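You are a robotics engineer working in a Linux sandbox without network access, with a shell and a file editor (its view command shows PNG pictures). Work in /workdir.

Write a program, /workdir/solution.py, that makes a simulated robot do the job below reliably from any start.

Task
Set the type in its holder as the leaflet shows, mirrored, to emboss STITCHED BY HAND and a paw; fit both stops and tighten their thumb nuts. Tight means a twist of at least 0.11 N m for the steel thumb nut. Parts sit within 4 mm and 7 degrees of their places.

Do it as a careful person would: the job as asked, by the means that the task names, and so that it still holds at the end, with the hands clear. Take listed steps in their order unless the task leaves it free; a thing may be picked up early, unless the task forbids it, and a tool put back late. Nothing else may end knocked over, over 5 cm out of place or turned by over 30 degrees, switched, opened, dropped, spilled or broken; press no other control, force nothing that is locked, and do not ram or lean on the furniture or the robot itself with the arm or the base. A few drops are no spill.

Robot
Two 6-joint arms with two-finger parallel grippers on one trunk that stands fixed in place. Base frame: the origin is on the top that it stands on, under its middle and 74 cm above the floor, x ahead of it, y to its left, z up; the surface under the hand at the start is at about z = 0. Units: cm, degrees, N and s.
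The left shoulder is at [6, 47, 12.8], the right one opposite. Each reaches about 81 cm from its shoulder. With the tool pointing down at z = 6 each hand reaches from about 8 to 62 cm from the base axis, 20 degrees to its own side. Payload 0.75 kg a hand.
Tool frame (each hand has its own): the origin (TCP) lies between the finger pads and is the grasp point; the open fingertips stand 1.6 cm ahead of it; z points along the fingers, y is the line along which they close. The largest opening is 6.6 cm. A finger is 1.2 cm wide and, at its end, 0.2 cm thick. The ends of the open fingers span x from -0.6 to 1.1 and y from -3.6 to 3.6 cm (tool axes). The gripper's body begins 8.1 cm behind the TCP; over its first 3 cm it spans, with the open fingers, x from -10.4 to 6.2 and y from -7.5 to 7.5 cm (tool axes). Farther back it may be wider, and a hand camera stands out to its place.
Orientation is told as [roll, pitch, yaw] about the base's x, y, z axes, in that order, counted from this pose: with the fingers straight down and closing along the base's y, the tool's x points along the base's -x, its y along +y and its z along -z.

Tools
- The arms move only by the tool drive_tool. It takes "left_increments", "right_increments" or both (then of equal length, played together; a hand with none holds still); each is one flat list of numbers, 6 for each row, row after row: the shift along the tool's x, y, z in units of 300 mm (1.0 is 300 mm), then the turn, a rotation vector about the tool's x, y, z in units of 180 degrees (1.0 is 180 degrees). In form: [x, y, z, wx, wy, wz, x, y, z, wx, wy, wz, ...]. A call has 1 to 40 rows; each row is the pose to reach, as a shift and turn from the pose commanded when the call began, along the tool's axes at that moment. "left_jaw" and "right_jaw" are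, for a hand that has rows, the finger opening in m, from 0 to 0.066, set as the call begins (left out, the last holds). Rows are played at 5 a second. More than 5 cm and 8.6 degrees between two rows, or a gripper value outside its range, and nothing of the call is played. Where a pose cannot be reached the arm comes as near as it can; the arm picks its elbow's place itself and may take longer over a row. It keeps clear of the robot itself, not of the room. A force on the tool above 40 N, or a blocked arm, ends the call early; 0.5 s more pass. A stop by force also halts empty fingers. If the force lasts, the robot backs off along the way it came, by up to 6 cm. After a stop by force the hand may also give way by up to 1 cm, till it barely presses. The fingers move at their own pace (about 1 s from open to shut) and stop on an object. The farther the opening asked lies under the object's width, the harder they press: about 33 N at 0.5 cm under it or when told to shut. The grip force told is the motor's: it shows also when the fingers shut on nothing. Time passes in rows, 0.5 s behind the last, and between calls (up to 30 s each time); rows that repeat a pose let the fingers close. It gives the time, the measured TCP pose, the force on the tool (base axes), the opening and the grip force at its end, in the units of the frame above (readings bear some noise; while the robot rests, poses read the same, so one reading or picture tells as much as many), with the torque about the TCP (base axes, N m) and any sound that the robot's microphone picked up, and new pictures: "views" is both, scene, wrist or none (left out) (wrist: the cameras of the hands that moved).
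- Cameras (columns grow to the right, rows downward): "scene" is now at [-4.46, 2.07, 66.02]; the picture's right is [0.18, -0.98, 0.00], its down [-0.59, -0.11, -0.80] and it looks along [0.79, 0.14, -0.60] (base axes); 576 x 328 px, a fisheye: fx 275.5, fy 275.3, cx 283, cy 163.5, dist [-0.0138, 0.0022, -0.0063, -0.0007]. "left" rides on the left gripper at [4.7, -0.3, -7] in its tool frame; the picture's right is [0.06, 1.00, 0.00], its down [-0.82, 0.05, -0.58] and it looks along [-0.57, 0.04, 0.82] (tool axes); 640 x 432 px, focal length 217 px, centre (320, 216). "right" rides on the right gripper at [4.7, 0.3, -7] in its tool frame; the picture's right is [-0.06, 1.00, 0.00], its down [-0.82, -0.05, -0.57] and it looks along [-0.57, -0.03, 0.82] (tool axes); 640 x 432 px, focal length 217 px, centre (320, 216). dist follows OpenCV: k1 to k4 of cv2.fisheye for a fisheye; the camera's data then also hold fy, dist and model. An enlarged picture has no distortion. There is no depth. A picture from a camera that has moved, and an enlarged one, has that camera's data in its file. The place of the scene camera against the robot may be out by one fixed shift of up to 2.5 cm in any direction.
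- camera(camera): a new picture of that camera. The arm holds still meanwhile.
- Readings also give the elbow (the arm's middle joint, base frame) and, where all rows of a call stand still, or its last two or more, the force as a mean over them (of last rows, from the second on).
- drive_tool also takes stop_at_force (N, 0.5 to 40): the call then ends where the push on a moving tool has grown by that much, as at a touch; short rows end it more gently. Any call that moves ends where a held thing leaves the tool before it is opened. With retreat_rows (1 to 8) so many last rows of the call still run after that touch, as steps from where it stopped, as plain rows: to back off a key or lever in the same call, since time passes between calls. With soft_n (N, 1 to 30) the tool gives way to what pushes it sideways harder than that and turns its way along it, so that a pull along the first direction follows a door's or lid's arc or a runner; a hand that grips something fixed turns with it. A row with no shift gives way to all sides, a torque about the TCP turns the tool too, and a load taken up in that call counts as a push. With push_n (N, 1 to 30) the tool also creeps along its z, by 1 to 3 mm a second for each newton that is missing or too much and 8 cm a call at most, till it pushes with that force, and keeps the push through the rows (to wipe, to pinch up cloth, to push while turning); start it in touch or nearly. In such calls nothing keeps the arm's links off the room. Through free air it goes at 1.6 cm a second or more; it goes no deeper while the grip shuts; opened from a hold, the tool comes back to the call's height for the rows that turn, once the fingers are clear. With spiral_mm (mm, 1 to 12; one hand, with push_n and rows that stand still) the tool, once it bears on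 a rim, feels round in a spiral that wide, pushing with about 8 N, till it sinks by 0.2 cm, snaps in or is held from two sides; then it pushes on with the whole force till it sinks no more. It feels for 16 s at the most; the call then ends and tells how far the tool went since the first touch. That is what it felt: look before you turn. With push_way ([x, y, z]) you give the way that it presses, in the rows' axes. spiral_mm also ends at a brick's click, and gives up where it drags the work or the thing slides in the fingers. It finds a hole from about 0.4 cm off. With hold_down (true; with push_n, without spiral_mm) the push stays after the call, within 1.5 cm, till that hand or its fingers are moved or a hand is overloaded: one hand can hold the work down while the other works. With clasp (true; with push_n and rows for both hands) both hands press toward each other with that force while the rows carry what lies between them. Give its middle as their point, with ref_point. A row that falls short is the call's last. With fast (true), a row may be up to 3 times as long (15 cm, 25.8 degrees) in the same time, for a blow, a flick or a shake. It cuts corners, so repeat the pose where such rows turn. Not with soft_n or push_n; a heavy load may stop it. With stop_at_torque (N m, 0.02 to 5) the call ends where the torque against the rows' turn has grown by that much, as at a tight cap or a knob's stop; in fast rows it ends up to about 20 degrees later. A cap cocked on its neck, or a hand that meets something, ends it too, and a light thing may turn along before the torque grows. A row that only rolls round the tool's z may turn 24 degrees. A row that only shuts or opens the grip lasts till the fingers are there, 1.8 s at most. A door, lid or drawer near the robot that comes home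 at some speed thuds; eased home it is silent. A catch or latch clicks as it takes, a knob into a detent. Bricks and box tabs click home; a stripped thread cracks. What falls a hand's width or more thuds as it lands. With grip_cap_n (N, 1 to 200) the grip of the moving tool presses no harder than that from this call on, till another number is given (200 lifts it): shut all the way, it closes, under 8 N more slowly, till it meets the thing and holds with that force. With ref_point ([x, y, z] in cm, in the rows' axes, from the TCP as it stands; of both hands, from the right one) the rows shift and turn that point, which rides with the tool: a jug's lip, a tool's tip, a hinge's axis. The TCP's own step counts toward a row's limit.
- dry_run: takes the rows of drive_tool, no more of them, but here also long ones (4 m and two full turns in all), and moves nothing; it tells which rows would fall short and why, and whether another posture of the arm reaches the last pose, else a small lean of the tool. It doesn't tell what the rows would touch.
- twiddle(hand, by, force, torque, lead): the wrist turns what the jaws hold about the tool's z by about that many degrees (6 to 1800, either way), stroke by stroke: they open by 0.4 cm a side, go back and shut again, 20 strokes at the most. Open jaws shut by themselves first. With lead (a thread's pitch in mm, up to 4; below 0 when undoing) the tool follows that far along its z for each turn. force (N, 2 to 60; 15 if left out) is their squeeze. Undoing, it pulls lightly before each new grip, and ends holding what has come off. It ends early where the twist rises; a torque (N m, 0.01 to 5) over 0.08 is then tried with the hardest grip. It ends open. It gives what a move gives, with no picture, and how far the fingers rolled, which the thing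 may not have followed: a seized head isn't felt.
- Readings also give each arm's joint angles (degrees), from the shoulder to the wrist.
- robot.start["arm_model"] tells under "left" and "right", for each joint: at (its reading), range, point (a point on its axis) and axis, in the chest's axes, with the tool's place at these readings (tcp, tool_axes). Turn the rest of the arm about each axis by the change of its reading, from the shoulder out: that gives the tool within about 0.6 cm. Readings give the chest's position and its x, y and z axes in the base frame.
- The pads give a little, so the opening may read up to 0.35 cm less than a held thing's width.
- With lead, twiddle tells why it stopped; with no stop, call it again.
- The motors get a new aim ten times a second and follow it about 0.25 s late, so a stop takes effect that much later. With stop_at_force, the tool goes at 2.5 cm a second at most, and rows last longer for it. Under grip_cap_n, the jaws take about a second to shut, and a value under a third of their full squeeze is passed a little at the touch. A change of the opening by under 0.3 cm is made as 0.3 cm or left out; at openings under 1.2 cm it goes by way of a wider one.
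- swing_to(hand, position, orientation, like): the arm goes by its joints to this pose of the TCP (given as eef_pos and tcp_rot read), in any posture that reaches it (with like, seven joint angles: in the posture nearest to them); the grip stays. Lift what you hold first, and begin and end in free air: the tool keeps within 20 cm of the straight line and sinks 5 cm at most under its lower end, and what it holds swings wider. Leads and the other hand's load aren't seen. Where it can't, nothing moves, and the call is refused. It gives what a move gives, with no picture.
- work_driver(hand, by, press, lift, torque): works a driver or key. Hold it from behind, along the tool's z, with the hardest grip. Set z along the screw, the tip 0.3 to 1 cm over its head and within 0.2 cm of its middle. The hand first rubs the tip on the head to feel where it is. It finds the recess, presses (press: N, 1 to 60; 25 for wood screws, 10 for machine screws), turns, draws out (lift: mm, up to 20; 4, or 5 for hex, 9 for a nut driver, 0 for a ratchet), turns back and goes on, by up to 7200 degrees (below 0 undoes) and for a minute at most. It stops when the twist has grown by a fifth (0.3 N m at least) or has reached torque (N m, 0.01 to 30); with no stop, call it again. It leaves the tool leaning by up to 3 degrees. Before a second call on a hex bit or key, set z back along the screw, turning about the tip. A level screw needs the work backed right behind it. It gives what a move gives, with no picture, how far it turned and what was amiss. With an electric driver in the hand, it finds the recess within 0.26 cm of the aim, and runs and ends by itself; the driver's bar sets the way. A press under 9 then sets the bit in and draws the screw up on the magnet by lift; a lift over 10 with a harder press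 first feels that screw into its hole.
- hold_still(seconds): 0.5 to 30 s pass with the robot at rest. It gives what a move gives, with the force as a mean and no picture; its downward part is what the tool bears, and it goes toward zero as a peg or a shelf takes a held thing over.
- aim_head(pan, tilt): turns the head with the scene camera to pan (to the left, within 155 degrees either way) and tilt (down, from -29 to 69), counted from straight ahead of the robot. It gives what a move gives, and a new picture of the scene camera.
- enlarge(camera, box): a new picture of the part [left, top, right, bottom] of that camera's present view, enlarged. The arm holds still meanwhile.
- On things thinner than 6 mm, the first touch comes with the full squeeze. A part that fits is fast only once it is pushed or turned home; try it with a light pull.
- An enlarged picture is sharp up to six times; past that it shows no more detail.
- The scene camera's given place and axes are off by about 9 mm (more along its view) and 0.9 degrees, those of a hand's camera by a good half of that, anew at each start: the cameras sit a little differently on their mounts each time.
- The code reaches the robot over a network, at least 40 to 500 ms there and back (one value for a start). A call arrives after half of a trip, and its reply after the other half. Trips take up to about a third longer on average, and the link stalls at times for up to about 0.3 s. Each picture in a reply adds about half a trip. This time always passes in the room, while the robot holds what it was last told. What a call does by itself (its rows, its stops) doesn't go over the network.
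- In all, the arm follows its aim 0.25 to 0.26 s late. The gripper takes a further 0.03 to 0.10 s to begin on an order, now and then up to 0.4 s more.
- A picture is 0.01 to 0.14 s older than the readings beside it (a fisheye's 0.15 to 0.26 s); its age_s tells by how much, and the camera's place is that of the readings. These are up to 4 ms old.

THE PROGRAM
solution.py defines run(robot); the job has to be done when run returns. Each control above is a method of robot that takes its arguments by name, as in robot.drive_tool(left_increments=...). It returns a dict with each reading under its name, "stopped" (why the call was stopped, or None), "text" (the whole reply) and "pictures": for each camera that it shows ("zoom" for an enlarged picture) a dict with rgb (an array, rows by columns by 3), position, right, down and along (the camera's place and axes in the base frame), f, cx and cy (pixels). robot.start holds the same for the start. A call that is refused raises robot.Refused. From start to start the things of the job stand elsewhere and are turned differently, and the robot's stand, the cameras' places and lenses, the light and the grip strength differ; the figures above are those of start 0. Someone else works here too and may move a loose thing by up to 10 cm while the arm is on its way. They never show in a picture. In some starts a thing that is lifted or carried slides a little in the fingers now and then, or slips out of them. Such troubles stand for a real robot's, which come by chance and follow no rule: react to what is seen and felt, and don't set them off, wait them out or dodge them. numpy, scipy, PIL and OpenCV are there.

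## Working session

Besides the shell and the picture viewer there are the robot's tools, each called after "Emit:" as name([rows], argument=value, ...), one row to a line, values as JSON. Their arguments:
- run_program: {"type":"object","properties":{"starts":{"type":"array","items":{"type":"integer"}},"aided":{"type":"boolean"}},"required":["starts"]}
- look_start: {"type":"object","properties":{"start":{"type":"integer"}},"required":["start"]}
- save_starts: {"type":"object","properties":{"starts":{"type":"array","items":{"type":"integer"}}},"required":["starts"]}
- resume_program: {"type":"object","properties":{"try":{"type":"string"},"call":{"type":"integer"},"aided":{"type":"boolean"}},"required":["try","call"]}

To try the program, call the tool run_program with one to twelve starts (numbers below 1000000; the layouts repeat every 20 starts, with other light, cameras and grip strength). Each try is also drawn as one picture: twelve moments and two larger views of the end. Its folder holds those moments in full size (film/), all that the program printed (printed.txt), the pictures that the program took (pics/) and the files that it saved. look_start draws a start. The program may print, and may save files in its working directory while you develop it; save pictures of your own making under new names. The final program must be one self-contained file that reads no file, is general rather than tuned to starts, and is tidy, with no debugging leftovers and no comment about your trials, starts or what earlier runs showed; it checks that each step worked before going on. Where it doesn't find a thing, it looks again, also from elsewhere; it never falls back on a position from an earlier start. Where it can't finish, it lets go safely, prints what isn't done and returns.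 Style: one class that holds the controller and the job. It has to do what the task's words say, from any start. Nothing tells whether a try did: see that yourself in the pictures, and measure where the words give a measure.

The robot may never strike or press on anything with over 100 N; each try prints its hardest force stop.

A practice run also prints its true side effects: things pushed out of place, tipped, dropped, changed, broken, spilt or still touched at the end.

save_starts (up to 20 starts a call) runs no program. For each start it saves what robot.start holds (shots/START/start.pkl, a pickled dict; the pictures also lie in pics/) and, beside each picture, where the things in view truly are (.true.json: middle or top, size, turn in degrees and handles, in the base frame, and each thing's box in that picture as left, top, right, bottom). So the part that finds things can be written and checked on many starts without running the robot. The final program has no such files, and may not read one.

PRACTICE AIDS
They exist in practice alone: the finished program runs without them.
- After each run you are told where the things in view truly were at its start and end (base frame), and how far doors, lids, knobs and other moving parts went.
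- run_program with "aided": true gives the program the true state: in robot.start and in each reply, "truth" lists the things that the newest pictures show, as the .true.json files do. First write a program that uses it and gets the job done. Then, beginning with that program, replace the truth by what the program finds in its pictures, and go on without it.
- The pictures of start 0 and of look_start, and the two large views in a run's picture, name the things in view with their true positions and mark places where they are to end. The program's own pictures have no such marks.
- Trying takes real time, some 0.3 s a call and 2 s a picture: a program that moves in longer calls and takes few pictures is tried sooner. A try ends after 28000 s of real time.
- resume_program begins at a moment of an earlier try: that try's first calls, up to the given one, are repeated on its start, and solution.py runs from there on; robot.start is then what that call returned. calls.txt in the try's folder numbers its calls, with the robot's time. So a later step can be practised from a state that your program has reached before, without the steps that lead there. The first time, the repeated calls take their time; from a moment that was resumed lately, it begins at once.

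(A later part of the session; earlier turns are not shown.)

Emit:
run_program(starts=[110,118,101,115,109,106,108,100,103,111,113,117], aided=true)

```text
start 110: the program ran to its end; ended at 1596 s after 1387 calls; force stops 0; side effects: none; picture: runs/024_start110/film.png
truly, at the start (base frame, cm): type holder middle [37.5, 3.4, 1.4], turned 176.0 degrees; letter s block middle [47.2, -43.3, 0.8], turned 27.0 degrees; letter t block middle [36.0, 25.2, 2.0], turned -163.0 degrees; letter i block middle [27.2, -23.4, 2.0], turned -163.0 degrees; letter t block middle [37.2, 36.1, 2.0], turned -112.0 degrees; letter c block middle [31.6, 16.2, 2.0], turned -70.0 degrees; letter h block middle [31.2, -40.5, 2.0], turned -106.0 degrees; letter e block middle [42.2, 39.2, 0.7], turned 99.0 degrees; letter d block middle [26.9, -17.6, 2.0], turned 66.0 degrees; letter b block middle [38.7, -30.1, 2.0], turned -50.0 degrees; letter y block middle [32.7, 32.7, 2.0], turned 45.0 degrees; space block middle [26.6, 36.5, 1.7], turned 175.0 degrees; letter h block middle [30.8, -34.0, 2.0], turned -10.0 degrees; letter a block middle [36.9, -38.2, 2.0], turned -9.0 degrees; letter n block middle [48.7, 22.2, 1.0], turned 88.0 degrees; letter d block middle [44.2, -31.9, 2.0], turned -11.0 degrees
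truly, at the end (base frame, cm): type holder middle [35.2, 6.0, 1.4], turned -173.0 degrees; letter s block middle [28.1, 2.8, 2.0], turned -173.0 degrees; letter t block middle [32.1, 3.3, 2.0], turned -173.0 degrees; letter c block middle [33.6, 3.5, 2.0], turned -173.0 degrees; letter h block middle [31.3, 7.7, 2.0], turned -173.0 degrees; letter e block middle [36.7, 3.9, 2.0], turned -173.0 degrees; letter d block middle [38.2, 4.2, 2.0], turned -173.0 degrees; letter b block middle [27.5, 7.2, 2.0], turned -173.0 degrees; letter h block middle [35.2, 3.7, 2.0], turned -173.0 degrees; letter d block middle [36.1, 8.3, 2.0], turned -173.0 degrees; paw block middle [37.7, 8.5, 2.0], turned -173.0 degrees; blue line stop middle [41.4, 4.5, 1.3], turned -173.0 degrees; blue line stop middle [41.0, 8.8, 1.3], turned -173.0 degrees; steel thumb nut middle [42.7, 4.7, 2.3], turned 71.0 degrees; steel thumb nut middle [42.1, 9.0, 2.3], turned -36.0 degrees; second type board middle [32.5, -28.5, 0.4], turned -90.0 degrees
1387  1596 The type is set and both nuts are tight.
1387  1596 real 2022 cpu 80 done 20 twist 0.23 0.19

start 118: the program ran to its end; ended at 1708 s after 1596 calls; force stops 0; side effects: none; picture: runs/024_start118/film.png
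truly, at the start (base frame, cm): type holder middle [37.0, -0.7, 1.4], turned 176.0 degrees; letter s block middle [26.3, -27.6, 2.0], turned -96.0 degrees; letter t block middle [42.4, 12.3, 2.0], turned -177.0 degrees; letter i block middle [46.0, -28.5, 0.5], turned 35.0 degrees; letter t block middle [28.3, 12.7, 2.0], turned 75.0 degrees; letter c block middle [38.0, 13.4, 2.0], turned 123.0 degrees; letter h block middle [42.4, -24.7, 2.0], turned 126.0 degrees; letter e block middle [35.8, 38.5, 0.7], turned -5.0 degrees; letter d block middle [26.9, -31.4, 2.0], turned 149.0 degrees; letter b block middle [42.3, -37.3, 2.0], turned -178.0 degrees; letter y block middle [48.6, 29.9, 0.8], turned 173.0 degrees; space block middle [45.3, 39.0, 0.4], turned 25.0 degrees; letter h block middle [44.4, -17.8, 2.0], turned 32.0 degrees; letter a block middle [30.6, -23.1, 2.0], turned -43.0 degrees; letter n block middle [31.1, 20.7, 2.0], turned 133.0 degrees; letter d block middle [37.0, -29.4, 2.0], turned -81.0 degrees
truly, at the end (base frame, cm): type holder middle [33.8, -0.4, 1.4], turned -175.0 degrees; letter s block middle [26.6, -3.2, 2.0], turned -175.0 degrees; letter t block middle [28.1, -3.1, 2.0], turned -175.0 degrees; letter i block middle [29.3, -3.0, 2.0], turned -175.0 degrees; letter t block middle [30.6, -2.9, 2.0], turned -175.0 degrees; letter c block middle [32.1, -2.7, 2.0], turned -175.0 degrees; letter h block middle [29.9, 1.5, 2.0], turned -175.0 degrees; letter e block middle [35.2, -2.5, 2.0], turned -175.0 degrees; letter d block middle [36.7, -2.3, 2.0], turned -175.0 degrees; letter b block middle [26.1, 1.2, 2.0], turned -175.0 degrees; letter h block middle [33.7, -2.6, 2.0], turned -175.0 degrees; letter n block middle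 [33.1, 1.8, 2.0], turned -175.0 degrees; letter d block middle [34.7, 1.9, 2.0], turned -175.0 degrees; paw block middle [36.4, 2.0, 2.0], turned -175.0 degrees; blue line stop middle [39.5, 2.4, 1.3], turned -175.0 degrees; blue line stop middle [39.9, -2.1, 1.3], turned -175.0 degrees
 168   188 Setback: the holder is not where it was
 302   369 Setback: stopped in row 4 (right hand): the held thing left the tool; the commanded pose 
 673   786 Setback: stopped in row 4 (left hand): the held thing left the tool; the commanded pose i
1596  1708 The type is set and both nuts are tight.
1596  1708 real 2210 cpu 100 done 20 twist 0.17 0.17

start 101: the program ran to its end; ended at 2131 s after 1886 calls; force stops 0; side effects: none; picture: runs/024_start101/film.png
truly, at the start (base frame, cm): type holder middle [34.5, 7.9, 1.4], turned -177.0 degrees; letter s block middle [42.8, -25.6, 2.0], turned -51.0 degrees; letter t block middle [30.2, 35.2, 2.0], turned -87.0 degrees; letter i block middle [42.9, -17.3, 2.0], turned 84.0 degrees; letter t block middle [31.5, 44.0, 0.8], turned -17.0 degrees; letter c block middle [36.2, 36.7, 2.0], turned -153.0 degrees; letter h block middle [47.3, -38.5, 0.8], turned 7.0 degrees; letter e block middle [27.7, 29.8, 2.0], turned 107.0 degrees; letter d block middle [29.2, -36.9, 2.0], turned -6.0 degrees; letter b block middle [31.4, -9.5, 0.7], turned -166.0 degrees; letter y block middle [34.2, 18.0, 2.0], turned 146.0 degrees; space block middle [47.5, 35.5, 0.4], turned -130.0 degrees; letter h block middle [32.6, -31.7, 2.0], turned 62.0 degrees; letter a block middle [30.1, -19.4, 2.0], turned -165.0 degrees; letter n block middle [27.1, 17.7, 2.0], turned 124.0 degrees; letter d block middle [26.0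, -15.2, 2.0], turned -16.0 degrees
truly, at the end (base frame, cm): type holder middle [33.6, 9.3, 1.4], turned -169.0 degrees; letter s block middle [26.7, 5.7, 2.0], turned -169.0 degrees; letter h block middle [29.5, 10.8, 2.0], turned -169.0 degrees; letter e block middle [35.2, 7.3, 2.0], turned -169.0 degrees; letter d block middle [36.7, 7.6, 2.0], turned -169.0 degrees; letter b block middle [25.8, 10.0, 2.0], turned -169.0 degrees; letter h block middle [33.7, 7.0, 2.0], turned -169.0 degrees; paw block middle [35.8, 11.9, 2.0], turned -169.0 degrees; blue line stop middle [39.8, 8.3, 1.3], turned -169.0 degrees; blue line stop middle [39.1, 12.6, 1.3], turned -171.0 degrees; steel thumb nut middle [41.1, 8.5, 2.3], turned 48.0 degrees; steel thumb nut middle [40.2, 12.8, 2.4], turned -154.0 degrees; first type board middle [32.5, 29.5, 0.4], turned -90.0 degrees; second type board middle [32.8, -24.3, 0.4], turned -88.0 degrees
1447  1719 Setback: the nut does not catch on its stud
1886  2131 Not done: nut
1886  2131 real 2837 cpu 115 done 20 twist 0.19 0.09

start 115: the program ran to its end; ended at 1760 s after 1684 calls; force stops 0; side effects: none; picture: runs/024_start115/film.png
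truly, at the start (base frame, cm): type holder middle [32.7, -4.2, 1.4], turned 176.0 degrees; letter s block middle [29.6, -38.6, 2.0], turned -93.0 degrees; letter t block middle [45.0, 29.2, 2.0], turned -167.0 degrees; letter i block middle [39.4, -42.6, 0.5], turned 89.0 degrees; letter t block middle [34.5, 12.6, 2.0], turned 29.0 degrees; letter c block middle [34.3, 33.9, 2.0], turned -20.0 degrees; letter h block middle [29.4, -30.1, 2.0], turned -28.0 degrees; letter e block middle [40.7, 19.9, 2.0], turned -145.0 degrees; letter d block middle [46.1, -16.1, 0.8], turned 92.0 degrees; letter b block middle [40.6, -34.3, 2.0], turned 11.0 degrees; letter y block middle [34.7, 22.8, 2.0], turned -138.0 degrees; space block middle [44.4, 17.7, 1.7], turned 149.0 degrees; letter h block middle [43.4, -42.2, 0.8], turned 175.0 degrees; letter a block middle [30.3, -21.2, 2.0], turned 46.0 degrees; letter n block middle [43.1, 36.5, 2.0], turned 2.0 degrees; letter d block middle [36.2, -34.9, 2.0], turned 96.0 degrees
truly, at the end (base frame, cm): type holder middle [32.3, -5.0, 1.4], turned 171.0 degrees; letter s block middle [24.6, -6.0, 2.0], turned 171.0 degrees; letter t block middle [26.0, -6.2, 2.0], turned 171.0 degrees; letter i block middle [27.3, -6.5, 2.0], turned -9.0 degrees; letter t block middle [28.5, -6.6, 2.0], turned 171.0 degrees; letter c block middle [30.0, -6.9, 2.0], turned 171.0 degrees; letter h block middle [31.6, -7.1, 2.0], turned 171.0 degrees; letter e block middle [33.1, -7.3, 2.0], turned 171.0 degrees; letter d block middle [33.7, -2.9, 2.0], turned 171.0 degrees; letter b block middle [25.2, -1.6, 2.0], turned 171.0 degrees; letter y block middle [26.6, -1.9, 2.0], turned 171.0 degrees; space block middle [27.7, -2.1, 1.7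], turned -9.0 degrees; letter h block middle [28.9, -2.2, 2.0], turned 171.0 degrees; letter a block middle [30.5, -2.5, 2.0], turned 171.0 degrees; letter n block middle [32.1, -2.7, 2.0], turned -9.0 degrees; letter d block middle [34.6, -7.5, 2.0], turned 171.0 degrees
 191   213 Setback: the 1.6 is not where it was
 234   276 Setback: stopped in row 3 (right hand): the held thing left the tool; the commanded pose 
 327   394 Setback: the T is not where it was
 482   579 Setback: the E is not where it was
 894  1036 Setback: a pose is out of reach
1025  1148 Setback: the stop has slipped out of the fingers
1369  1490 Setback: stopped in row 4 (right hand): the held thing left the tool; the commanded pose 
1684  1760 The type is set and both nuts are tight.
1684  1760 real 2264 cpu 113 done 20 twist 0.17 0.15

start 109: the program ran to its end; ended at 1747 s after 1777 calls; force stops 0; side effects: none; picture: runs/024_start109/film.png
truly, at the start (base frame, cm): type holder middle [36.6, -1.1, 1.4], turned -149.0 degrees; letter s block middle [45.3, -27.6, 2.0], turned -165.0 degrees; letter t block middle [35.2, 26.3, 2.0], turned -81.0 degrees; letter i block middle [41.8, -32.1, 2.0], turned 178.0 degrees; letter t block middle [26.7, 12.6, 2.0], turned 86.0 degrees; letter c block middle [41.2, 11.8, 2.0], turned -87.0 degrees; letter h block middle [39.3, -40.5, 2.0], turned -74.0 degrees; letter e block middle [47.4, 32.6, 0.7], turned 82.0 degrees; letter d block middle [40.1, -28.2, 2.0], turned 139.0 degrees; letter b block middle [40.0, -19.0, 2.0], turned 87.0 degrees; letter y block middle [30.5, 17.5, 2.0], turned -17.0 degrees; space block middle [37.5, 12.9, 1.7], turned 171.0 degrees; letter h block middle [46.0, -32.8, 2.0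], turned -18.0 degrees; letter a block middle [48.6, -39.2, 1.0], turned 67.0 degrees; letter n block middle [32.9, 9.7, 1.0], turned 14.0 degrees; letter d block middle [35.4, -14.8, 1.0], turned -170.0 degrees
truly, at the end (base frame, cm): type holder middle [35.0, 0.5, 1.4], turned -138.0 degrees; letter s block middle [30.9, -6.0, 2.0], turned -138.0 degrees; letter t block middle [33.9, -3.4, 2.0], turned -138.0 degrees; letter i block middle [33.0, -4.2, 2.0], turned -138.0 degrees; letter t block middle [32.1, -5.1, 2.0], turned -138.0 degrees; letter c block middle [35.1, -2.4, 2.0], turned -138.0 degrees; letter h block middle [30.8, -0.3, 2.0], turned -138.0 degrees; letter e block middle [37.4, -0.3, 2.0], turned -138.0 degrees; letter d block middle [38.5, 0.7, 2.0], turned -138.0 degrees; letter b block middle [28.0, -2.8, 2.0], turned -138.0 degrees; letter y block middle [29.1, -1.9, 2.0], turned -138.0 degrees; space block middle [29.9, -1.1, 1.7], turned -138.0 degrees; letter h block middle [36.3, -1.3, 2.0], turned -138.0 degrees; letter a block middle [32.0, 0.8, 2.0], turned -138.0 degrees; letter n block middle [33.2, 1.9, 2.0], turned -138.0 degrees; letter d block middle [34.4, 3.0, 2.0], turned -138.0 degrees
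 989  1060 Setback: the fingers did not close on the stop
1158  1176 Setback: the stop does not go into its place
1777  1747 The type is set and both nuts are tight.
1777  1747 real 2382 cpu 109 done 20 twist 0.15 0.19

start 106: the program ran to its end; ended at 1264 s after 1296 calls; force stops 0; side effects: none; picture: runs/024_start106/film.png
truly, at the start (base frame, cm): type holder middle [31.4, 0.8, 1.4], turned -13.0 degrees; letter s block middle [40.1, -15.0, 2.0], turned -61.0 degrees; letter t block middle [38.1, 16.3, 2.0], turned -94.0 degrees; letter i block middle [27.1, -26.9, 2.0], turned 158.0 degrees; letter t block middle [36.7, 36.9, 2.0], turned 122.0 degrees; letter c block middle [41.1, 12.1, 2.0], turned 130.0 degrees; letter h block middle [41.2, -25.9, 2.0], turned -34.0 degrees; letter e block middle [31.6, 32.7, 2.0], turned 163.0 degrees; letter d block middle [41.0, -38.5, 2.0], turned 110.0 degrees; letter b block middle [31.5, -32.1, 2.0], turned 125.0 degrees; letter y block middle [39.4, 32.7, 2.0], turned 11.0 degrees; space block middle [33.7, 12.4, 1.7], turned -132.0 degrees; letter h block middle [36.2, -42.5, 1.0], turned -172.0 degrees; letter a block middle [35.9, -36.1, 2.0], turned 140.0 degrees; letter n block middle [38.3, 26.9, 2.0], turned -176.0 degrees; letter d block middle [32.7, -15.6, 2.0], turned 137.0 degrees
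truly, at the end (base frame, cm): type holder middle [31.2, 1.8, 1.4], turned -18.0 degrees; letter s block middle [39.0, 1.6, 2.0], turned -18.0 degrees; letter t block middle [37.5, 2.1, 2.0], turned -18.0 degrees; letter i block middle [36.3, 2.5, 2.0], turned 162.0 degrees; letter t block middle [35.1, 2.8, 2.0], turned -18.0 degrees; letter c block middle [33.7, 3.3, 2.0], turned -18.0 degrees; letter h block middle [32.1, 3.9, 2.0], turned -18.0 degrees; letter e block middle [30.7, 4.3, 2.0], turned -18.0 degrees; letter d block middle [29.5, 0.1, 2.0], turned -18.0 degrees; letter b block middle [37.7, -2.6, 2.0], turned -18.0 degrees; letter y block middle [36.3, -2.1, 2.0], turned -18.0 degrees; space block middle [35.2, -1.7, 1.7], turned 162.0 degrees; letter h block middle [34.1, -1.4, 2.0], turned -18.0 degrees; letter a block middle [32.5, -0.9, 2.0], turned -18.0 degrees; letter n block middle [31.0, -0.4, 2.0], turned 162.0 degrees; letter d block middle [29.3, 4.8, 2.0], turned -18.0 degrees
 246   272 Setback: the T is not where it was
1296  1264 The type is set and both nuts are tight.
1296  1264 real 1667 cpu 74 done 20 twist 0.17 0.19

start 108: the program ran to its end; ended at 2328 s after 2275 calls; force stops 1, the hardest at 40 N; side effects: none; picture: runs/024_start108/film.png
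truly, at the start (base frame, cm): type holder middle [34.8, 5.6, 1.4], turned -4.0 degrees; letter s block middle [40.4, -32.4, 2.0], turned 12.0 degrees; letter t block middle [41.2, 30.9, 2.0], turned -176.0 degrees; letter i block middle [33.4, -13.2, 0.5], turned -97.0 degrees; letter t block middle [40.4, 37.7, 2.0], turned 150.0 degrees; letter c block middle [34.5, 26.8, 2.0], turned -79.0 degrees; letter h block middle [28.3, -38.8, 2.0], turned 180.0 degrees; letter e block middle [26.1, 16.9, 2.0], turned -29.0 degrees; letter d block middle [36.8, -34.7, 2.0], turned -40.0 degrees; letter b block middle [29.5, -14.6, 0.7], turned 70.0 degrees; letter y block middle [38.9, 25.1, 2.0], turned 71.0 degrees; space block middle [29.6, 19.7, 1.7], turned 145.0 degrees; letter h block middle [49.0, -29.6, 1.0], turned -75.0 degrees; letter a block middle [43.7, -39.3, 2.0], turned -89.0 degrees; letter n block middle [29.9, 23.4, 2.0], turned -77.0 degrees; letter d block middle [39.7, -21.9, 2.0], turned -169.0 degrees
truly, at the end (base frame, cm): type holder middle [34.3, 6.9, 1.4], turned -11.0 degrees; letter s block middle [42.0, 7.6, 2.0], turned -11.0 degrees; letter t block middle [38.1, 8.4, 2.0], turned -11.0 degrees; letter i block middle [39.3, 8.1, 2.0], turned 169.0 degrees; letter t block middle [40.5, 7.9, 2.0], turned -11.0 degrees; letter c block middle [36.5, 8.6, 2.0], turned -11.0 degrees; letter h block middle [35.0, 8.9, 2.0], turned -11.0 degrees; letter e block middle [33.5, 9.2, 2.0], turned -11.0 degrees; letter d block middle [32.7, 4.9, 2.0], turned -11.0 degrees; letter b block middle [41.2, 3.3, 2.0], turned -11.0 degrees; letter y block middle [39.8, 3.6, 2.0], turned -11.0 degrees; space block middle [38.6, 3.7, 1.7], turned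 -11.0 degrees; letter h block middle [37.5, 4.0, 2.0], turned -11.0 degrees; letter a block middle [35.9, 4.3, 2.0], turned -11.0 degrees; letter n block middle [34.3, 4.6, 2.0], turned 169.0 degrees; letter d block middle [31.7, 9.6, 2.0], turned -9.0 degrees
 136   158 Setback: the S is not where it was
 772   934 Setback: stopped in row 3 (left hand): the held thing left the tool; the commanded pose i
1435  1593 Setback: stopped in row 1 (left hand): the force on the tool passed its limit at 40 N (th
1646  1769 Setback: the nut does not catch on its stud
1770  1896 Setback: the nut is not to be seen in the fingers
2275  2328 The type is set and both nuts are tight.
2275  2328 real 3097 cpu 177 done 20 twist 0.22 0.20

start 100: the program ran to its end; ended at 1992 s after 1376 calls; force stops 0; side effects: none; picture: runs/024_start100/film.png
truly, at the start (base frame, cm): type holder middle [29.8, -0.7, 1.4], turned 101.0 degrees; letter s block middle [34.5, -14.0, 0.8], turned 178.0 degrees; letter t block middle [39.0, 25.1, 2.0], turned 68.0 degrees; letter i block middle [28.7, -15.3, 1.2], turned 133.0 degrees; letter t block middle [38.8, 13.9, 2.0], turned 48.0 degrees; letter c block middle [44.7, 26.2, 2.0], turned 18.0 degrees; letter h block middle [42.8, -44.1, 0.8], turned 165.0 degrees; letter e block middle [30.1, 26.6, 2.0], turned -56.0 degrees; letter d block middle [46.7, -31.2, 1.0], turned -76.0 degrees; letter b block middle [29.9, -31.6, 2.0], turned 157.0 degrees; letter y block middle [29.7, 32.1, 2.0], turned -15.0 degrees; space block middle [26.2, 37.9, 1.7], turned 124.0 degrees; letter h block middle [36.2, -33.1, 2.0], turned 8.0 degrees; letter a block middle [42.9, -37.0, 2.0], turned 82.0 degrees; letter n block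 middle [27.9, 18.6, 2.0], turned -162.0 degrees; letter d block middle [47.0, -26.6, 1.0], turned 99.0 degrees
truly, at the end (base frame, cm): type holder middle [29.4, -1.2, 1.4], turned 97.0 degrees; letter s block middle [26.3, 5.9, 2.0], turned 97.0 degrees; letter t block middle [26.5, 4.4, 2.0], turned 97.0 degrees; letter i block middle [26.6, 3.2, 2.0], turned 97.0 degrees; letter t block middle [26.8, 1.9, 2.0], turned 97.0 degrees; letter c block middle [27.0, 0.4, 2.0], turned 97.0 degrees; letter h block middle [31.1, 2.7, 2.0], turned 97.0 degrees; letter e block middle [27.3, -2.7, 2.0], turned 97.0 degrees; letter d block middle [31.7, -2.0, 2.0], turned 97.0 degrees; letter b block middle [30.6, 6.5, 2.0], turned 97.0 degrees; letter y block middle [30.8, 5.1, 2.0], turned 97.0 degrees; space block middle [30.9, 3.9, 1.7], turned 97.0 degrees; letter h block middle [27.1, -1.2, 2.0], turned 97.0 degrees; letter a block middle [31.3, 1.1, 2.0], turned 97.0 degrees; letter n block middle [31.5, -0.4, 2.0], turned 97.0 degrees; letter d block middle [27.5, -4.3, 2.0], turned 97.0 degrees
 403   666 Setback: the H is not where it was
1376  1992 The type is set and both nuts are tight.
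1376  1992 real 2335 cpu 83 done 20 twist 0.23 0.19

start 103: the program ran to its end; ended at 2982 s after 2439 calls; force stops 0; side effects: none; picture: runs/024_start103/film.png
truly, at the start (base frame, cm): type holder middle [36.7, -7.7, 1.4], turned 105.0 degrees; letter s block middle [45.7, -39.1, 2.0], turned -74.0 degrees; letter t block middle [42.5, 12.1, 2.0], turned -166.0 degrees; letter i block middle [30.2, -26.2, 2.0], turned 21.0 degrees; letter t block middle [33.4, 5.8, 0.8], turned -79.0 degrees; letter c block middle [39.5, 25.8, 2.0], turned 73.0 degrees; letter h block middle [39.8, -18.3, 1.0], turned 11.0 degrees; letter e block middle [28.9, 34.8, 1.0], turned -23.0 degrees; letter d block middle [26.1, -25.4, 2.0], turned 60.0 degrees; letter b block middle [37.9, -34.3, 2.0], turned -115.0 degrees; letter y block middle [42.1, 31.1, 2.0], turned -16.0 degrees; space block middle [30.9, 15.5, 1.7], turned -16.0 degrees; letter h block middle [38.5, -48.7, 1.0], turned -169.0 degrees; letter a block middle [34.3, -35.9, 2.0], turned -96.0 degrees; letter n block middle [28.6, 19.7, 2.0], turned 72.0 degrees; letter d block middle [31.5, -31.3, 2.0], turned -139.0 degrees
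truly, at the end (base frame, cm): type holder middle [36.7, -7.7, 1.4], turned 105.0 degrees; letter s block middle [32.7, -1.0, 2.0], turned 105.0 degrees; letter t block middle [33.1, -2.4, 2.0], turned 105.0 degrees; letter i block middle [33.4, -3.7, 2.0], turned -75.0 degrees; letter t block middle [33.7, -4.9, 2.0], turned 105.0 degrees; letter c block middle [34.1, -6.4, 2.0], turned 105.0 degrees; letter h block middle [34.5, -7.9, 2.0], turned 105.0 degrees; letter e block middle [34.9, -9.4, 2.0], turned 105.0 degrees; letter d block middle [35.3, -10.8, 2.0], turned 105.0 degrees; letter b block middle [36.9, 0.2, 2.0], turned 105.0 degrees; letter y block middle [37.3, -1.2, 2.0], turned 105.0 degrees; space block middle [37.6, -2.3, 1.7], turned -75.0 degrees; letter h block middle [37.9, -3.5, 2.0], turned 105.0 degrees; letter a block middle [38.3, -5.0, 2.0], turned 105.0 degrees; letter n block middle [38.7, -6.6, 2.0], turned -75.0 degrees; letter d block middle [39.1, -8.2, 2.0], turned 105.0 degrees
 288   381 Setback: the 1.5 is not to be seen in the fingers
 692   998 Setback: the fingers did not close on the H
 998  1378 Setback: the stop is not where it was
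1055  1446 Setback: the stop is not where it was
1113  1515 Setback: the stop is not where it was
1178  1589 Setback: the stop is not where it was
1238  1664 Setback: the stop is not where it was
1301  1738 Setback: the stop is not where it was
1359  1804 Setback: the stop is not where it was
1418  1872 Setback: the stop is not where it was
1473  1936 Setback: the stop is not where it was
1535  2006 Setback: the stop is not where it was
1603  2074 Setback: the stop is not where it was
1676  2155 Setback: the stop is not where it was
1737  2226 Setback: the stop is not where it was
1798  2294 Setback: the stop is not where it was
1857  2362 Setback: the stop is not where it was
1920  2426 Setback: the stop is not where it was
1979  2486 Setback: the stop is not where it was
2044  2558 Setback: the stop is not where it was
2099  2624 Setback: the stop is not where it was
2164  2703 Setback: the stop is not where it was
2225  2769 Setback: the stop is not where it was
2284  2835 Setback: the stop is not where it was
2346  2903 Setback: the stop is not where it was
2439  2982 Not done: stop, nut, nut
2439  2982 real 3188 cpu 349 done 17 twist 0.00 0.00

start 111: the program ran to its end; ended at 1895 s after 1670 calls; force stops 0; side effects: none; picture: runs/024_start111/film.png
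truly, at the start (base frame, cm): type holder middle [33.5, -3.1, 1.4], turned 35.0 degrees; letter s block middle [26.1, -35.2, 2.0], turned 134.0 degrees; letter t block middle [39.8, 25.0, 2.0], turned 134.0 degrees; letter i block middle [44.5, -35.3, 2.0], turned -122.0 degrees; letter t block middle [28.6, 27.3, 2.0], turned 28.0 degrees; letter c block middle [34.4, 39.8, 1.0], turned -11.0 degrees; letter h block middle [41.2, -21.9, 2.0], turned 44.0 degrees; letter e block middle [37.3, 40.0, 0.7], turned 173.0 degrees; letter d block middle [35.8, -15.7, 0.8], turned -20.0 degrees; letter b block middle [31.2, -28.4, 2.0], turned -22.0 degrees; letter y block middle [35.3, 25.5, 2.0], turned 90.0 degrees; space block middle [27.1, 20.7, 1.7], turned -57.0 degrees; letter h block middle [31.4, -16.0, 0.8], turned -130.0 degrees; letter a block middle [47.4, -43.4, 0.8], turned 115.0 degrees; letter n block middle [43.2, 18.6, 2.0], turned -116.0 degrees; letter d block middle [38.0, -41.8, 2.0], turned -29.0 degrees
truly, at the end (base frame, cm): type holder middle [33.4, -4.5, 1.4], turned 36.0 degrees; letter s block middle [38.1, 1.7, 2.0], turned 36.0 degrees; letter t block middle [34.9, -0.7, 2.0], turned 36.0 degrees; letter i block middle [35.9, 0.1, 2.0], turned 36.0 degrees; letter t block middle [36.9, 0.9, 2.0], turned 36.0 degrees; letter c block middle [33.6, -1.6, 2.0], turned 36.0 degrees; letter h block middle [32.4, -2.5, 2.0], turned 36.0 degrees; letter e block middle [31.2, -3.4, 2.0], turned 36.0 degrees; letter d block middle [33.9, -6.9, 2.0], turned 36.0 degrees; letter b block middle [40.8, -1.8, 2.0], turned 36.0 degrees; letter y block middle [39.6, -2.6, 2.0], turned 36.0 degrees; space block middle [38.7, -3.3, 1.7], turned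 36.0 degrees; letter h block middle [37.7, -4.0, 2.0], turned 36.0 degrees; letter a block middle [36.5, -5.0, 2.0], turned 36.0 degrees; letter n block middle [35.2, -5.9, 2.0], turned -144.0 degrees; letter d block middle [30.0, -4.3, 2.0], turned 36.0 degrees
 152   178 Setback: stopped in row 3 (right hand): the held thing left the tool; the commanded pose 
 183   216 Setback: the S is not where it was
 532   657 Setback: stopped in row 31 (left hand): the held thing left the tool; the commanded pose 
1670  1895 The type is set and both nuts are tight.
1670  1895 real 2255 cpu 107 done 20 twist 0.21 0.15

start 113: the program ran to its end; ended at 1673 s after 1508 calls; force stops 0; side effects: none; picture: runs/024_start113/film.png
truly, at the start (base frame, cm): type holder middle [31.2, -4.1, 1.4], turned -139.0 degrees; letter s block middle [44.1, -36.1, 0.8], turned 178.0 degrees; letter t block middle [27.4, 39.0, 0.8], turned 93.0 degrees; letter i block middle [34.0, -41.7, 2.0], turned -39.0 degrees; letter t block middle [32.2, 36.8, 2.0], turned -153.0 degrees; letter c block middle [39.1, 24.5, 2.0], turned -13.0 degrees; letter h block middle [38.3, -28.5, 2.0], turned 170.0 degrees; letter e block middle [45.5, 19.3, 2.0], turned -149.0 degrees; letter d block middle [39.2, -39.3, 2.0], turned 145.0 degrees; letter b block middle [43.0, -30.4, 2.0], turned 159.0 degrees; letter y block middle [43.1, 13.3, 2.0], turned -128.0 degrees; space block middle [29.1, 33.0, 1.7], turned -91.0 degrees; letter h block middle [28.9, -17.7, 2.0], turned 47.0 degrees; letter a block middle [27.5, -30.5, 2.0], turned 47.0 degrees; letter n block middle [34.5, 17.2, 2.0], turned 64.0 degrees; letter d block middle [47.0, -36.0, 1.2], turned -176.0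 degrees
truly, at the end (base frame, cm): type holder middle [30.8, -4.3, 1.4], turned -139.0 degrees; letter s block middle [26.6, -10.9, 2.0], turned -139.0 degrees; letter t block middle [29.6, -8.3, 2.0], turned -139.0 degrees; letter i block middle [28.6, -9.0, 2.0], turned 41.0 degrees; letter t block middle [27.7, -9.9, 2.0], turned -139.0 degrees; letter c block middle [30.8, -7.3, 2.0], turned -140.0 degrees; letter h block middle [26.6, -5.1, 2.0], turned -139.0 degrees; letter e block middle [33.2, -5.2, 2.0], turned -140.0 degrees; letter d block middle [34.3, -4.2, 2.0], turned -140.0 degrees; letter b block middle [23.7, -7.5, 2.0], turned -139.0 degrees; letter y block middle [24.8, -6.6, 2.0], turned -139.0 degrees; space block middle [25.7, -5.9, 1.7], turned -139.0 degrees; letter h block middle [32.0, -6.2, 2.0], turned -140.0 degrees; letter a block middle [27.8, -4.0, 2.0], turned -139.0 degrees; letter n block middle [29.0, -3.0, 2.0], turned 41.0 degrees; letter d block middle [30.2, -1.9, 2.0], turned -140.0 degrees
 174   257 Setback: stopped in row 4 (right hand): the held thing left the tool; the commanded pose 
 435   604 Setback: the E is not where it was
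 654   831 Setback: stopped in row 6 (right hand): the held thing left the tool; the commanded pose 
 726   890 Setback: stopped in row 3 (right hand): the held thing left the tool; the commanded pose 
1508  1673 The type is set and both nuts are tight.
1508  1673 real 2090 cpu 94 done 20 twist 0.19 0.21

start 117: the program ran to its end; ended at 1841 s after 1447 calls; force stops 0; side effects: none; picture: runs/024_start117/film.png
truly, at the start (base frame, cm): type holder middle [35.3, -3.7, 1.4], turned 35.0 degrees; letter s block middle [41.8, -36.0, 2.0], turned -12.0 degrees; letter t block middle [26.6, 28.3, 2.0], turned 59.0 degrees; letter i block middle [30.2, -24.5, 2.0], turned -110.0 degrees; letter t block middle [30.0, 36.5, 2.0], turned 34.0 degrees; letter c block middle [33.4, 39.8, 1.0], turned -179.0 degrees; letter h block middle [28.7, -18.5, 2.0], turned 177.0 degrees; letter e block middle [30.9, 22.1, 2.0], turned -120.0 degrees; letter d block middle [41.3, -40.2, 2.0], turned 121.0 degrees; letter b block middle [45.8, -34.0, 2.0], turned -102.0 degrees; letter y block middle [45.9, 22.2, 2.0], turned -67.0 degrees; space block middle [40.2, 26.1, 1.7], turned -85.0 degrees; letter h block middle [31.2, -43.7, 1.0], turned 169.0 degrees; letter a block middle [32.3, -28.1, 2.0], turned 8.0 degrees; letter n block middle [34.2, 10.2, 0.8], turned 161.0 degrees; letter d block middle [42.3, -21.6, 2.0], turned -148.0 degrees
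truly, at the end (base frame, cm): type holder middle [33.8, -5.4, 1.4], turned 36.0 degrees; letter s block middle [38.6, 0.8, 2.0], turned 36.0 degrees; letter t block middle [37.4, -0.1, 2.0], turned 36.0 degrees; letter i block middle [36.4, -0.9, 2.0], turned 36.0 degrees; letter t block middle [35.4, -1.6, 2.0], turned 36.0 degrees; letter c block middle [34.1, -2.5, 2.0], turned 36.0 degrees; letter h block middle [32.8, -3.4, 2.0], turned 36.0 degrees; letter e block middle [31.6, -4.3, 2.0], turned 36.0 degrees; letter d block middle [34.2, -7.8, 2.0], turned 36.0 degrees; letter b block middle [41.2, -2.7, 2.0], turned 36.0 degrees; letter y block middle [40.0, -3.6, 2.0], turned 36.0 degrees; space block middle [39.1, -4.2, 1.7], turned 36.0 degrees; letter h block middle [38.1, -5.0, 2.0], turned 36.0 degrees; letter a block middle [36.8, -5.9, 2.0], turned 36.0 degrees; letter n block middle [35.5, -6.8, 2.0], turned -144.0 degrees; letter d block middle [30.4, -5.2, 2.0], turned 36.0 degrees
1447  1841 The type is set and both nuts are tight.
1447  1841 real 2254 cpu 87 done 20 twist 0.19 0.18
```

```bash
cd /workdir; rm -rf runs/*/pics; sed -n '/== advance stop/,$p' runs/024_start103/trace.txt | head -90 | cut -c1-170
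```

```text
 958  1314 == advance stop
 960  1320   examine [ 28.29 -44.55   1.56] stop 0.97 lean 0 rests 1 [ 28.42 -44.48   1.48]
 961  1320  inspect stop -> stop 0.97 lean 0 [ 28.42 -44.48   1.31]
 961  1320  plan right tilt 1 room 0.35 open 3.1 goal None cpu 0.3
 971  1338   gauge stop [0.09 0.06 4.67]
 974  1340   holder [ 0.16 -0.15  0.38  0.08  0.09 -0.02] c0.70 z 0.34 lean 0.6
 974  1340   gauge stop [-0.27  0.3   3.12]
 977  1342   holder [-0.05  0.06 -0.42 -0.51 -0.03  0.08] c0.71 z -0.08 lean 0.2
 977  1342   gauge stop [-0.21  0.17  2.47]
 980  1345   gauge stop [ 0.01 -0.    2.33]
 983  1347   gauge stop [-0.01  0.05  1.12]
 986  1350   gauge stop [-0.11 -0.06  0.1 ]
 990  1355  fitted stop [-0.12 -0.03  0.16 -0.22  0.08 -0.21] c0.84
 990  1355 == advance stop
 993  1364   examine [46.62 23.31  1.5 ] stop 0.66 lean 0 rests 1 [46.96 23.17  0.65]
 995  1364   examine [46.17 23.95  1.4 ] None
 996  1364   examine [47.18 22.42  1.4 ] stop 0.66 lean 0 rests 1 [46.89 23.23  0.68]
 996  1364  inspect stop -> stop 0.66 lean 0 [46.96 23.17  0.49]
 996  1364  plan left tilt 0 room -0.06 open 2.4 goal [15.43  6.    0.  ] lean 0 cpu 7.5
 998  1378 Setback: the stop is not where it was
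1004  1386   spot [36.56 -7.99] 104 [-0.08  0.11  0.08 -0.47  0.22 -0.1 ]
1007  1391   examine [47.15 22.64  1.4 ] stop 0.81 lean 18 rests 0 [46.81 23.18  1.37]
1007  1391  look_round [47.15 23.27  3.93] leads 14
1011  1398  fitted S [ 0.   -0.    0.06  0.02 -0.02 -0.08] c0.77
1013  1398  fitted T [ 0.01 -0.01  0.07 -0.09 -0.31 -0.02] c0.49
1015  1398  fitted I None c0.44
1018  1403  fitted I [ 0.03 -0.02  0.06 -0.07 -0.33  0.02] c0.48
1020  1403  fitted T [ 0.   -0.02  0.06 -0.05  0.22 -0.13] c0.48
1022  1403  fitted C [ 0.01 -0.02  0.08 -0.02  0.16  0.04] c0.56
1024  1403  fitted H [ 0.01  0.01  0.05 -0.16  0.25 -0.04] c0.61
1026  1403  fitted E [ 0.01 -0.01  0.05 -0.15  0.4  -0.04] c0.60
1028  1403  fitted D [ 0.03 -0.02  0.05 -0.08 -0.21  0.04] c0.73
1031  1412  fitted B [-0.    0.04  0.09 -0.04 -0.1  -0.11] c0.68
1033  1412  fitted Y [ 0.01  0.05  0.05  0.15 -0.1  -0.04] c0.70
1035  1412  fitted space [ 0.04 -0.02 -0.01 -0.46  0.06 -0.37] c0.94
1037  1412  fitted H [ 0.    0.04  0.08  0.28  0.49 -0.04] c0.68
1039  1412  fitted A [-0.    0.01  0.09  0.54  0.81 -0.21] c0.62
1042  1419  fitted N [ 0.01 -0.01  0.05  0.19 -0.21 -0.27] c0.60
1044  1419  fitted D [ 0.01  0.05  0.05  0.22 -0.27 -0.18] c0.55
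1046  1419  fitted paw [ 0.02 -0.    0.05  0.11 -0.11 -0.16] c0.58
1048  1419  fitted stop [-0.05 -0.04  0.16  0.43 -0.24 -0.27] c0.86
1048  1419 review wrong []
1048  1419 == advance stop
1051  1430   examine [46.81 23.18  1.37] stop 0.66 lean 0 rests 1 [46.93 23.22  0.66]
1053  1430   examine [46.85 22.93  1.4 ] stop 0.67 lean 0 rests 1 [46.9  23.22  0.68]
1053  1430  inspect stop -> stop 0.67 lean 0 [46.9  23.22  0.49]
1053  1430  plan left tilt 0 room -0.06 open 2.4 goal [15.43  6.    0.  ] lean 0 cpu 7.6
1055  1446 Setback: the stop is not where it was
1061  1454   spot [36.56 -8.  ] 104 [-0.08  0.28  0.05  0.   -0.4  -0.3 ]
1064  1459   examine [46.38 23.78  1.4 ] stop 0.84 lean 18 rests 0 [46.78 23.19  1.35]
1064  1459  look_round [47.14 23.04  3.83] leads 14
1068  1467  fitted S [ 0.   -0.    0.06  0.04  0.06 -0.09] c0.77
1070  1467  fitted T [-0.02  0.04  0.11  1.09  0.69 -0.12] c0.51
1072  1467  fitted I [-0.   -0.02  0.08 -0.08  0.33 -0.14] c0.51
1074  1467  fitted T [-0.01 -0.02  0.07  0.    0.48 -0.12] c0.52
1076  1467  fitted C [ 0.01 -0.01  0.09  0.08  0.29 -0.12] c0.60
1079  1474  fitted H [ 0.02  0.01  0.04 -0.24 -0.28  0.  ] c0.57
1081  1474  fitted E [ 0.03 -0.01  0.05 -0.26 -0.5   0.09] c0.56
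1083  1474  fitted D [ 0.01 -0.02  0.05 -0.17  0.02  0.02] c0.68
1086  1480  fitted B [-0.03  0.02  0.05  0.06 -0.17 -0.13] c0.71
1088  1480  fitted Y [ 0.01  0.05  0.04  0.31 -0.33 -0.15] c0.70
1090  1480  fitted space [-0.02 -0.02 -0.01 -0.36 -0.09 -0.2 ] c0.92
1092  1480  fitted H [ 0.02  0.06  0.1   0.73 -0.15 -0.21] c0.71
1094  1480  fitted A [ 0.   -0.01  0.07  0.01  0.38 -0.2 ] c0.67
1097  1488  fitted N [ 0.11 -0.12  0.02 -0.38  1.   -0.71] c0.59
1099  1488  fitted D [ 0.03  0.05  0.05  0.11 -0.53 -0.01] c0.57
1101  1488  fitted paw [ 0.02 -0.02  0.03 -0.27 -0.07 -0.02] c0.57
1103  1488  fitted stop [-0.05 -0.06  0.13 -0.01 -0.38 -0.19] c0.85
1103  1488 review wrong []
1103  1488 == advance stop
1106  1498   examine [46.78 23.19  1.35] stop 0.63 lean 0 rests 1 [46.89 23.18  0.72]
1108  1498   examine [46.21 23.93  1.4 ] None
1109  1498   examine [47.27 22.39  1.4 ] None
1110  1498   examine [45.28 24.35  1.4 ] None
1111  1498   examine [47.28 23.64  1.4 ] stop 0.61 lean 0 rests 1 [46.84 23.21  0.7 ]
1111  1498  inspect stop -> stop 0.63 lean 0 [46.89 23.18  0.49]
1111  1498  plan left tilt 0 room -0.05 open 2.4 goal [15.43  6.    0.  ] lean 0 cpu 8.6
1113  1515 Setback: the stop is not where it was
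1119  1523   spot [36.6  -7.98] 104 [-0.26  0.3   0.06 -0.31 -0.31  0.37]
1122  1528   examine [47.08 22.75  1.4 ] stop 0.79 lean 18 rests 0 [46.83 23.19  1.39]
1122  1528  look_round [47.09 23.25  3.72] leads 14
1126  1535  fitted S [ 0.01 -0.    0.06 -0.11 -0.09 -0.08] c0.77
1128  1535  fitted T None c0.45
1131  1539  fitted T None c0.45
1134  1541  fitted T [ 0.03 -0.    0.07 -0.07 -0.75  0.02] c0.49
1136  1541  fitted I [ 0.   -0.02  0.07 -0.08 -0.02 -0.03] c0.48
1138  1541  fitted T [-0.01 -0.01  0.05  0.05  0.39 -0.17] c0.48
1140  1541  fitted C [-0.01 -0.01  0.09  0.06  0.5   0.05] c0.55
1142  1541  fitted H [-0.03  0.02  0.03 -0.04  0.83 -0.07] c0.59
1145  1549  fitted E [ 0.01  0.04  0.05 -0.11 -0.62  0.1 ] c0.57
```

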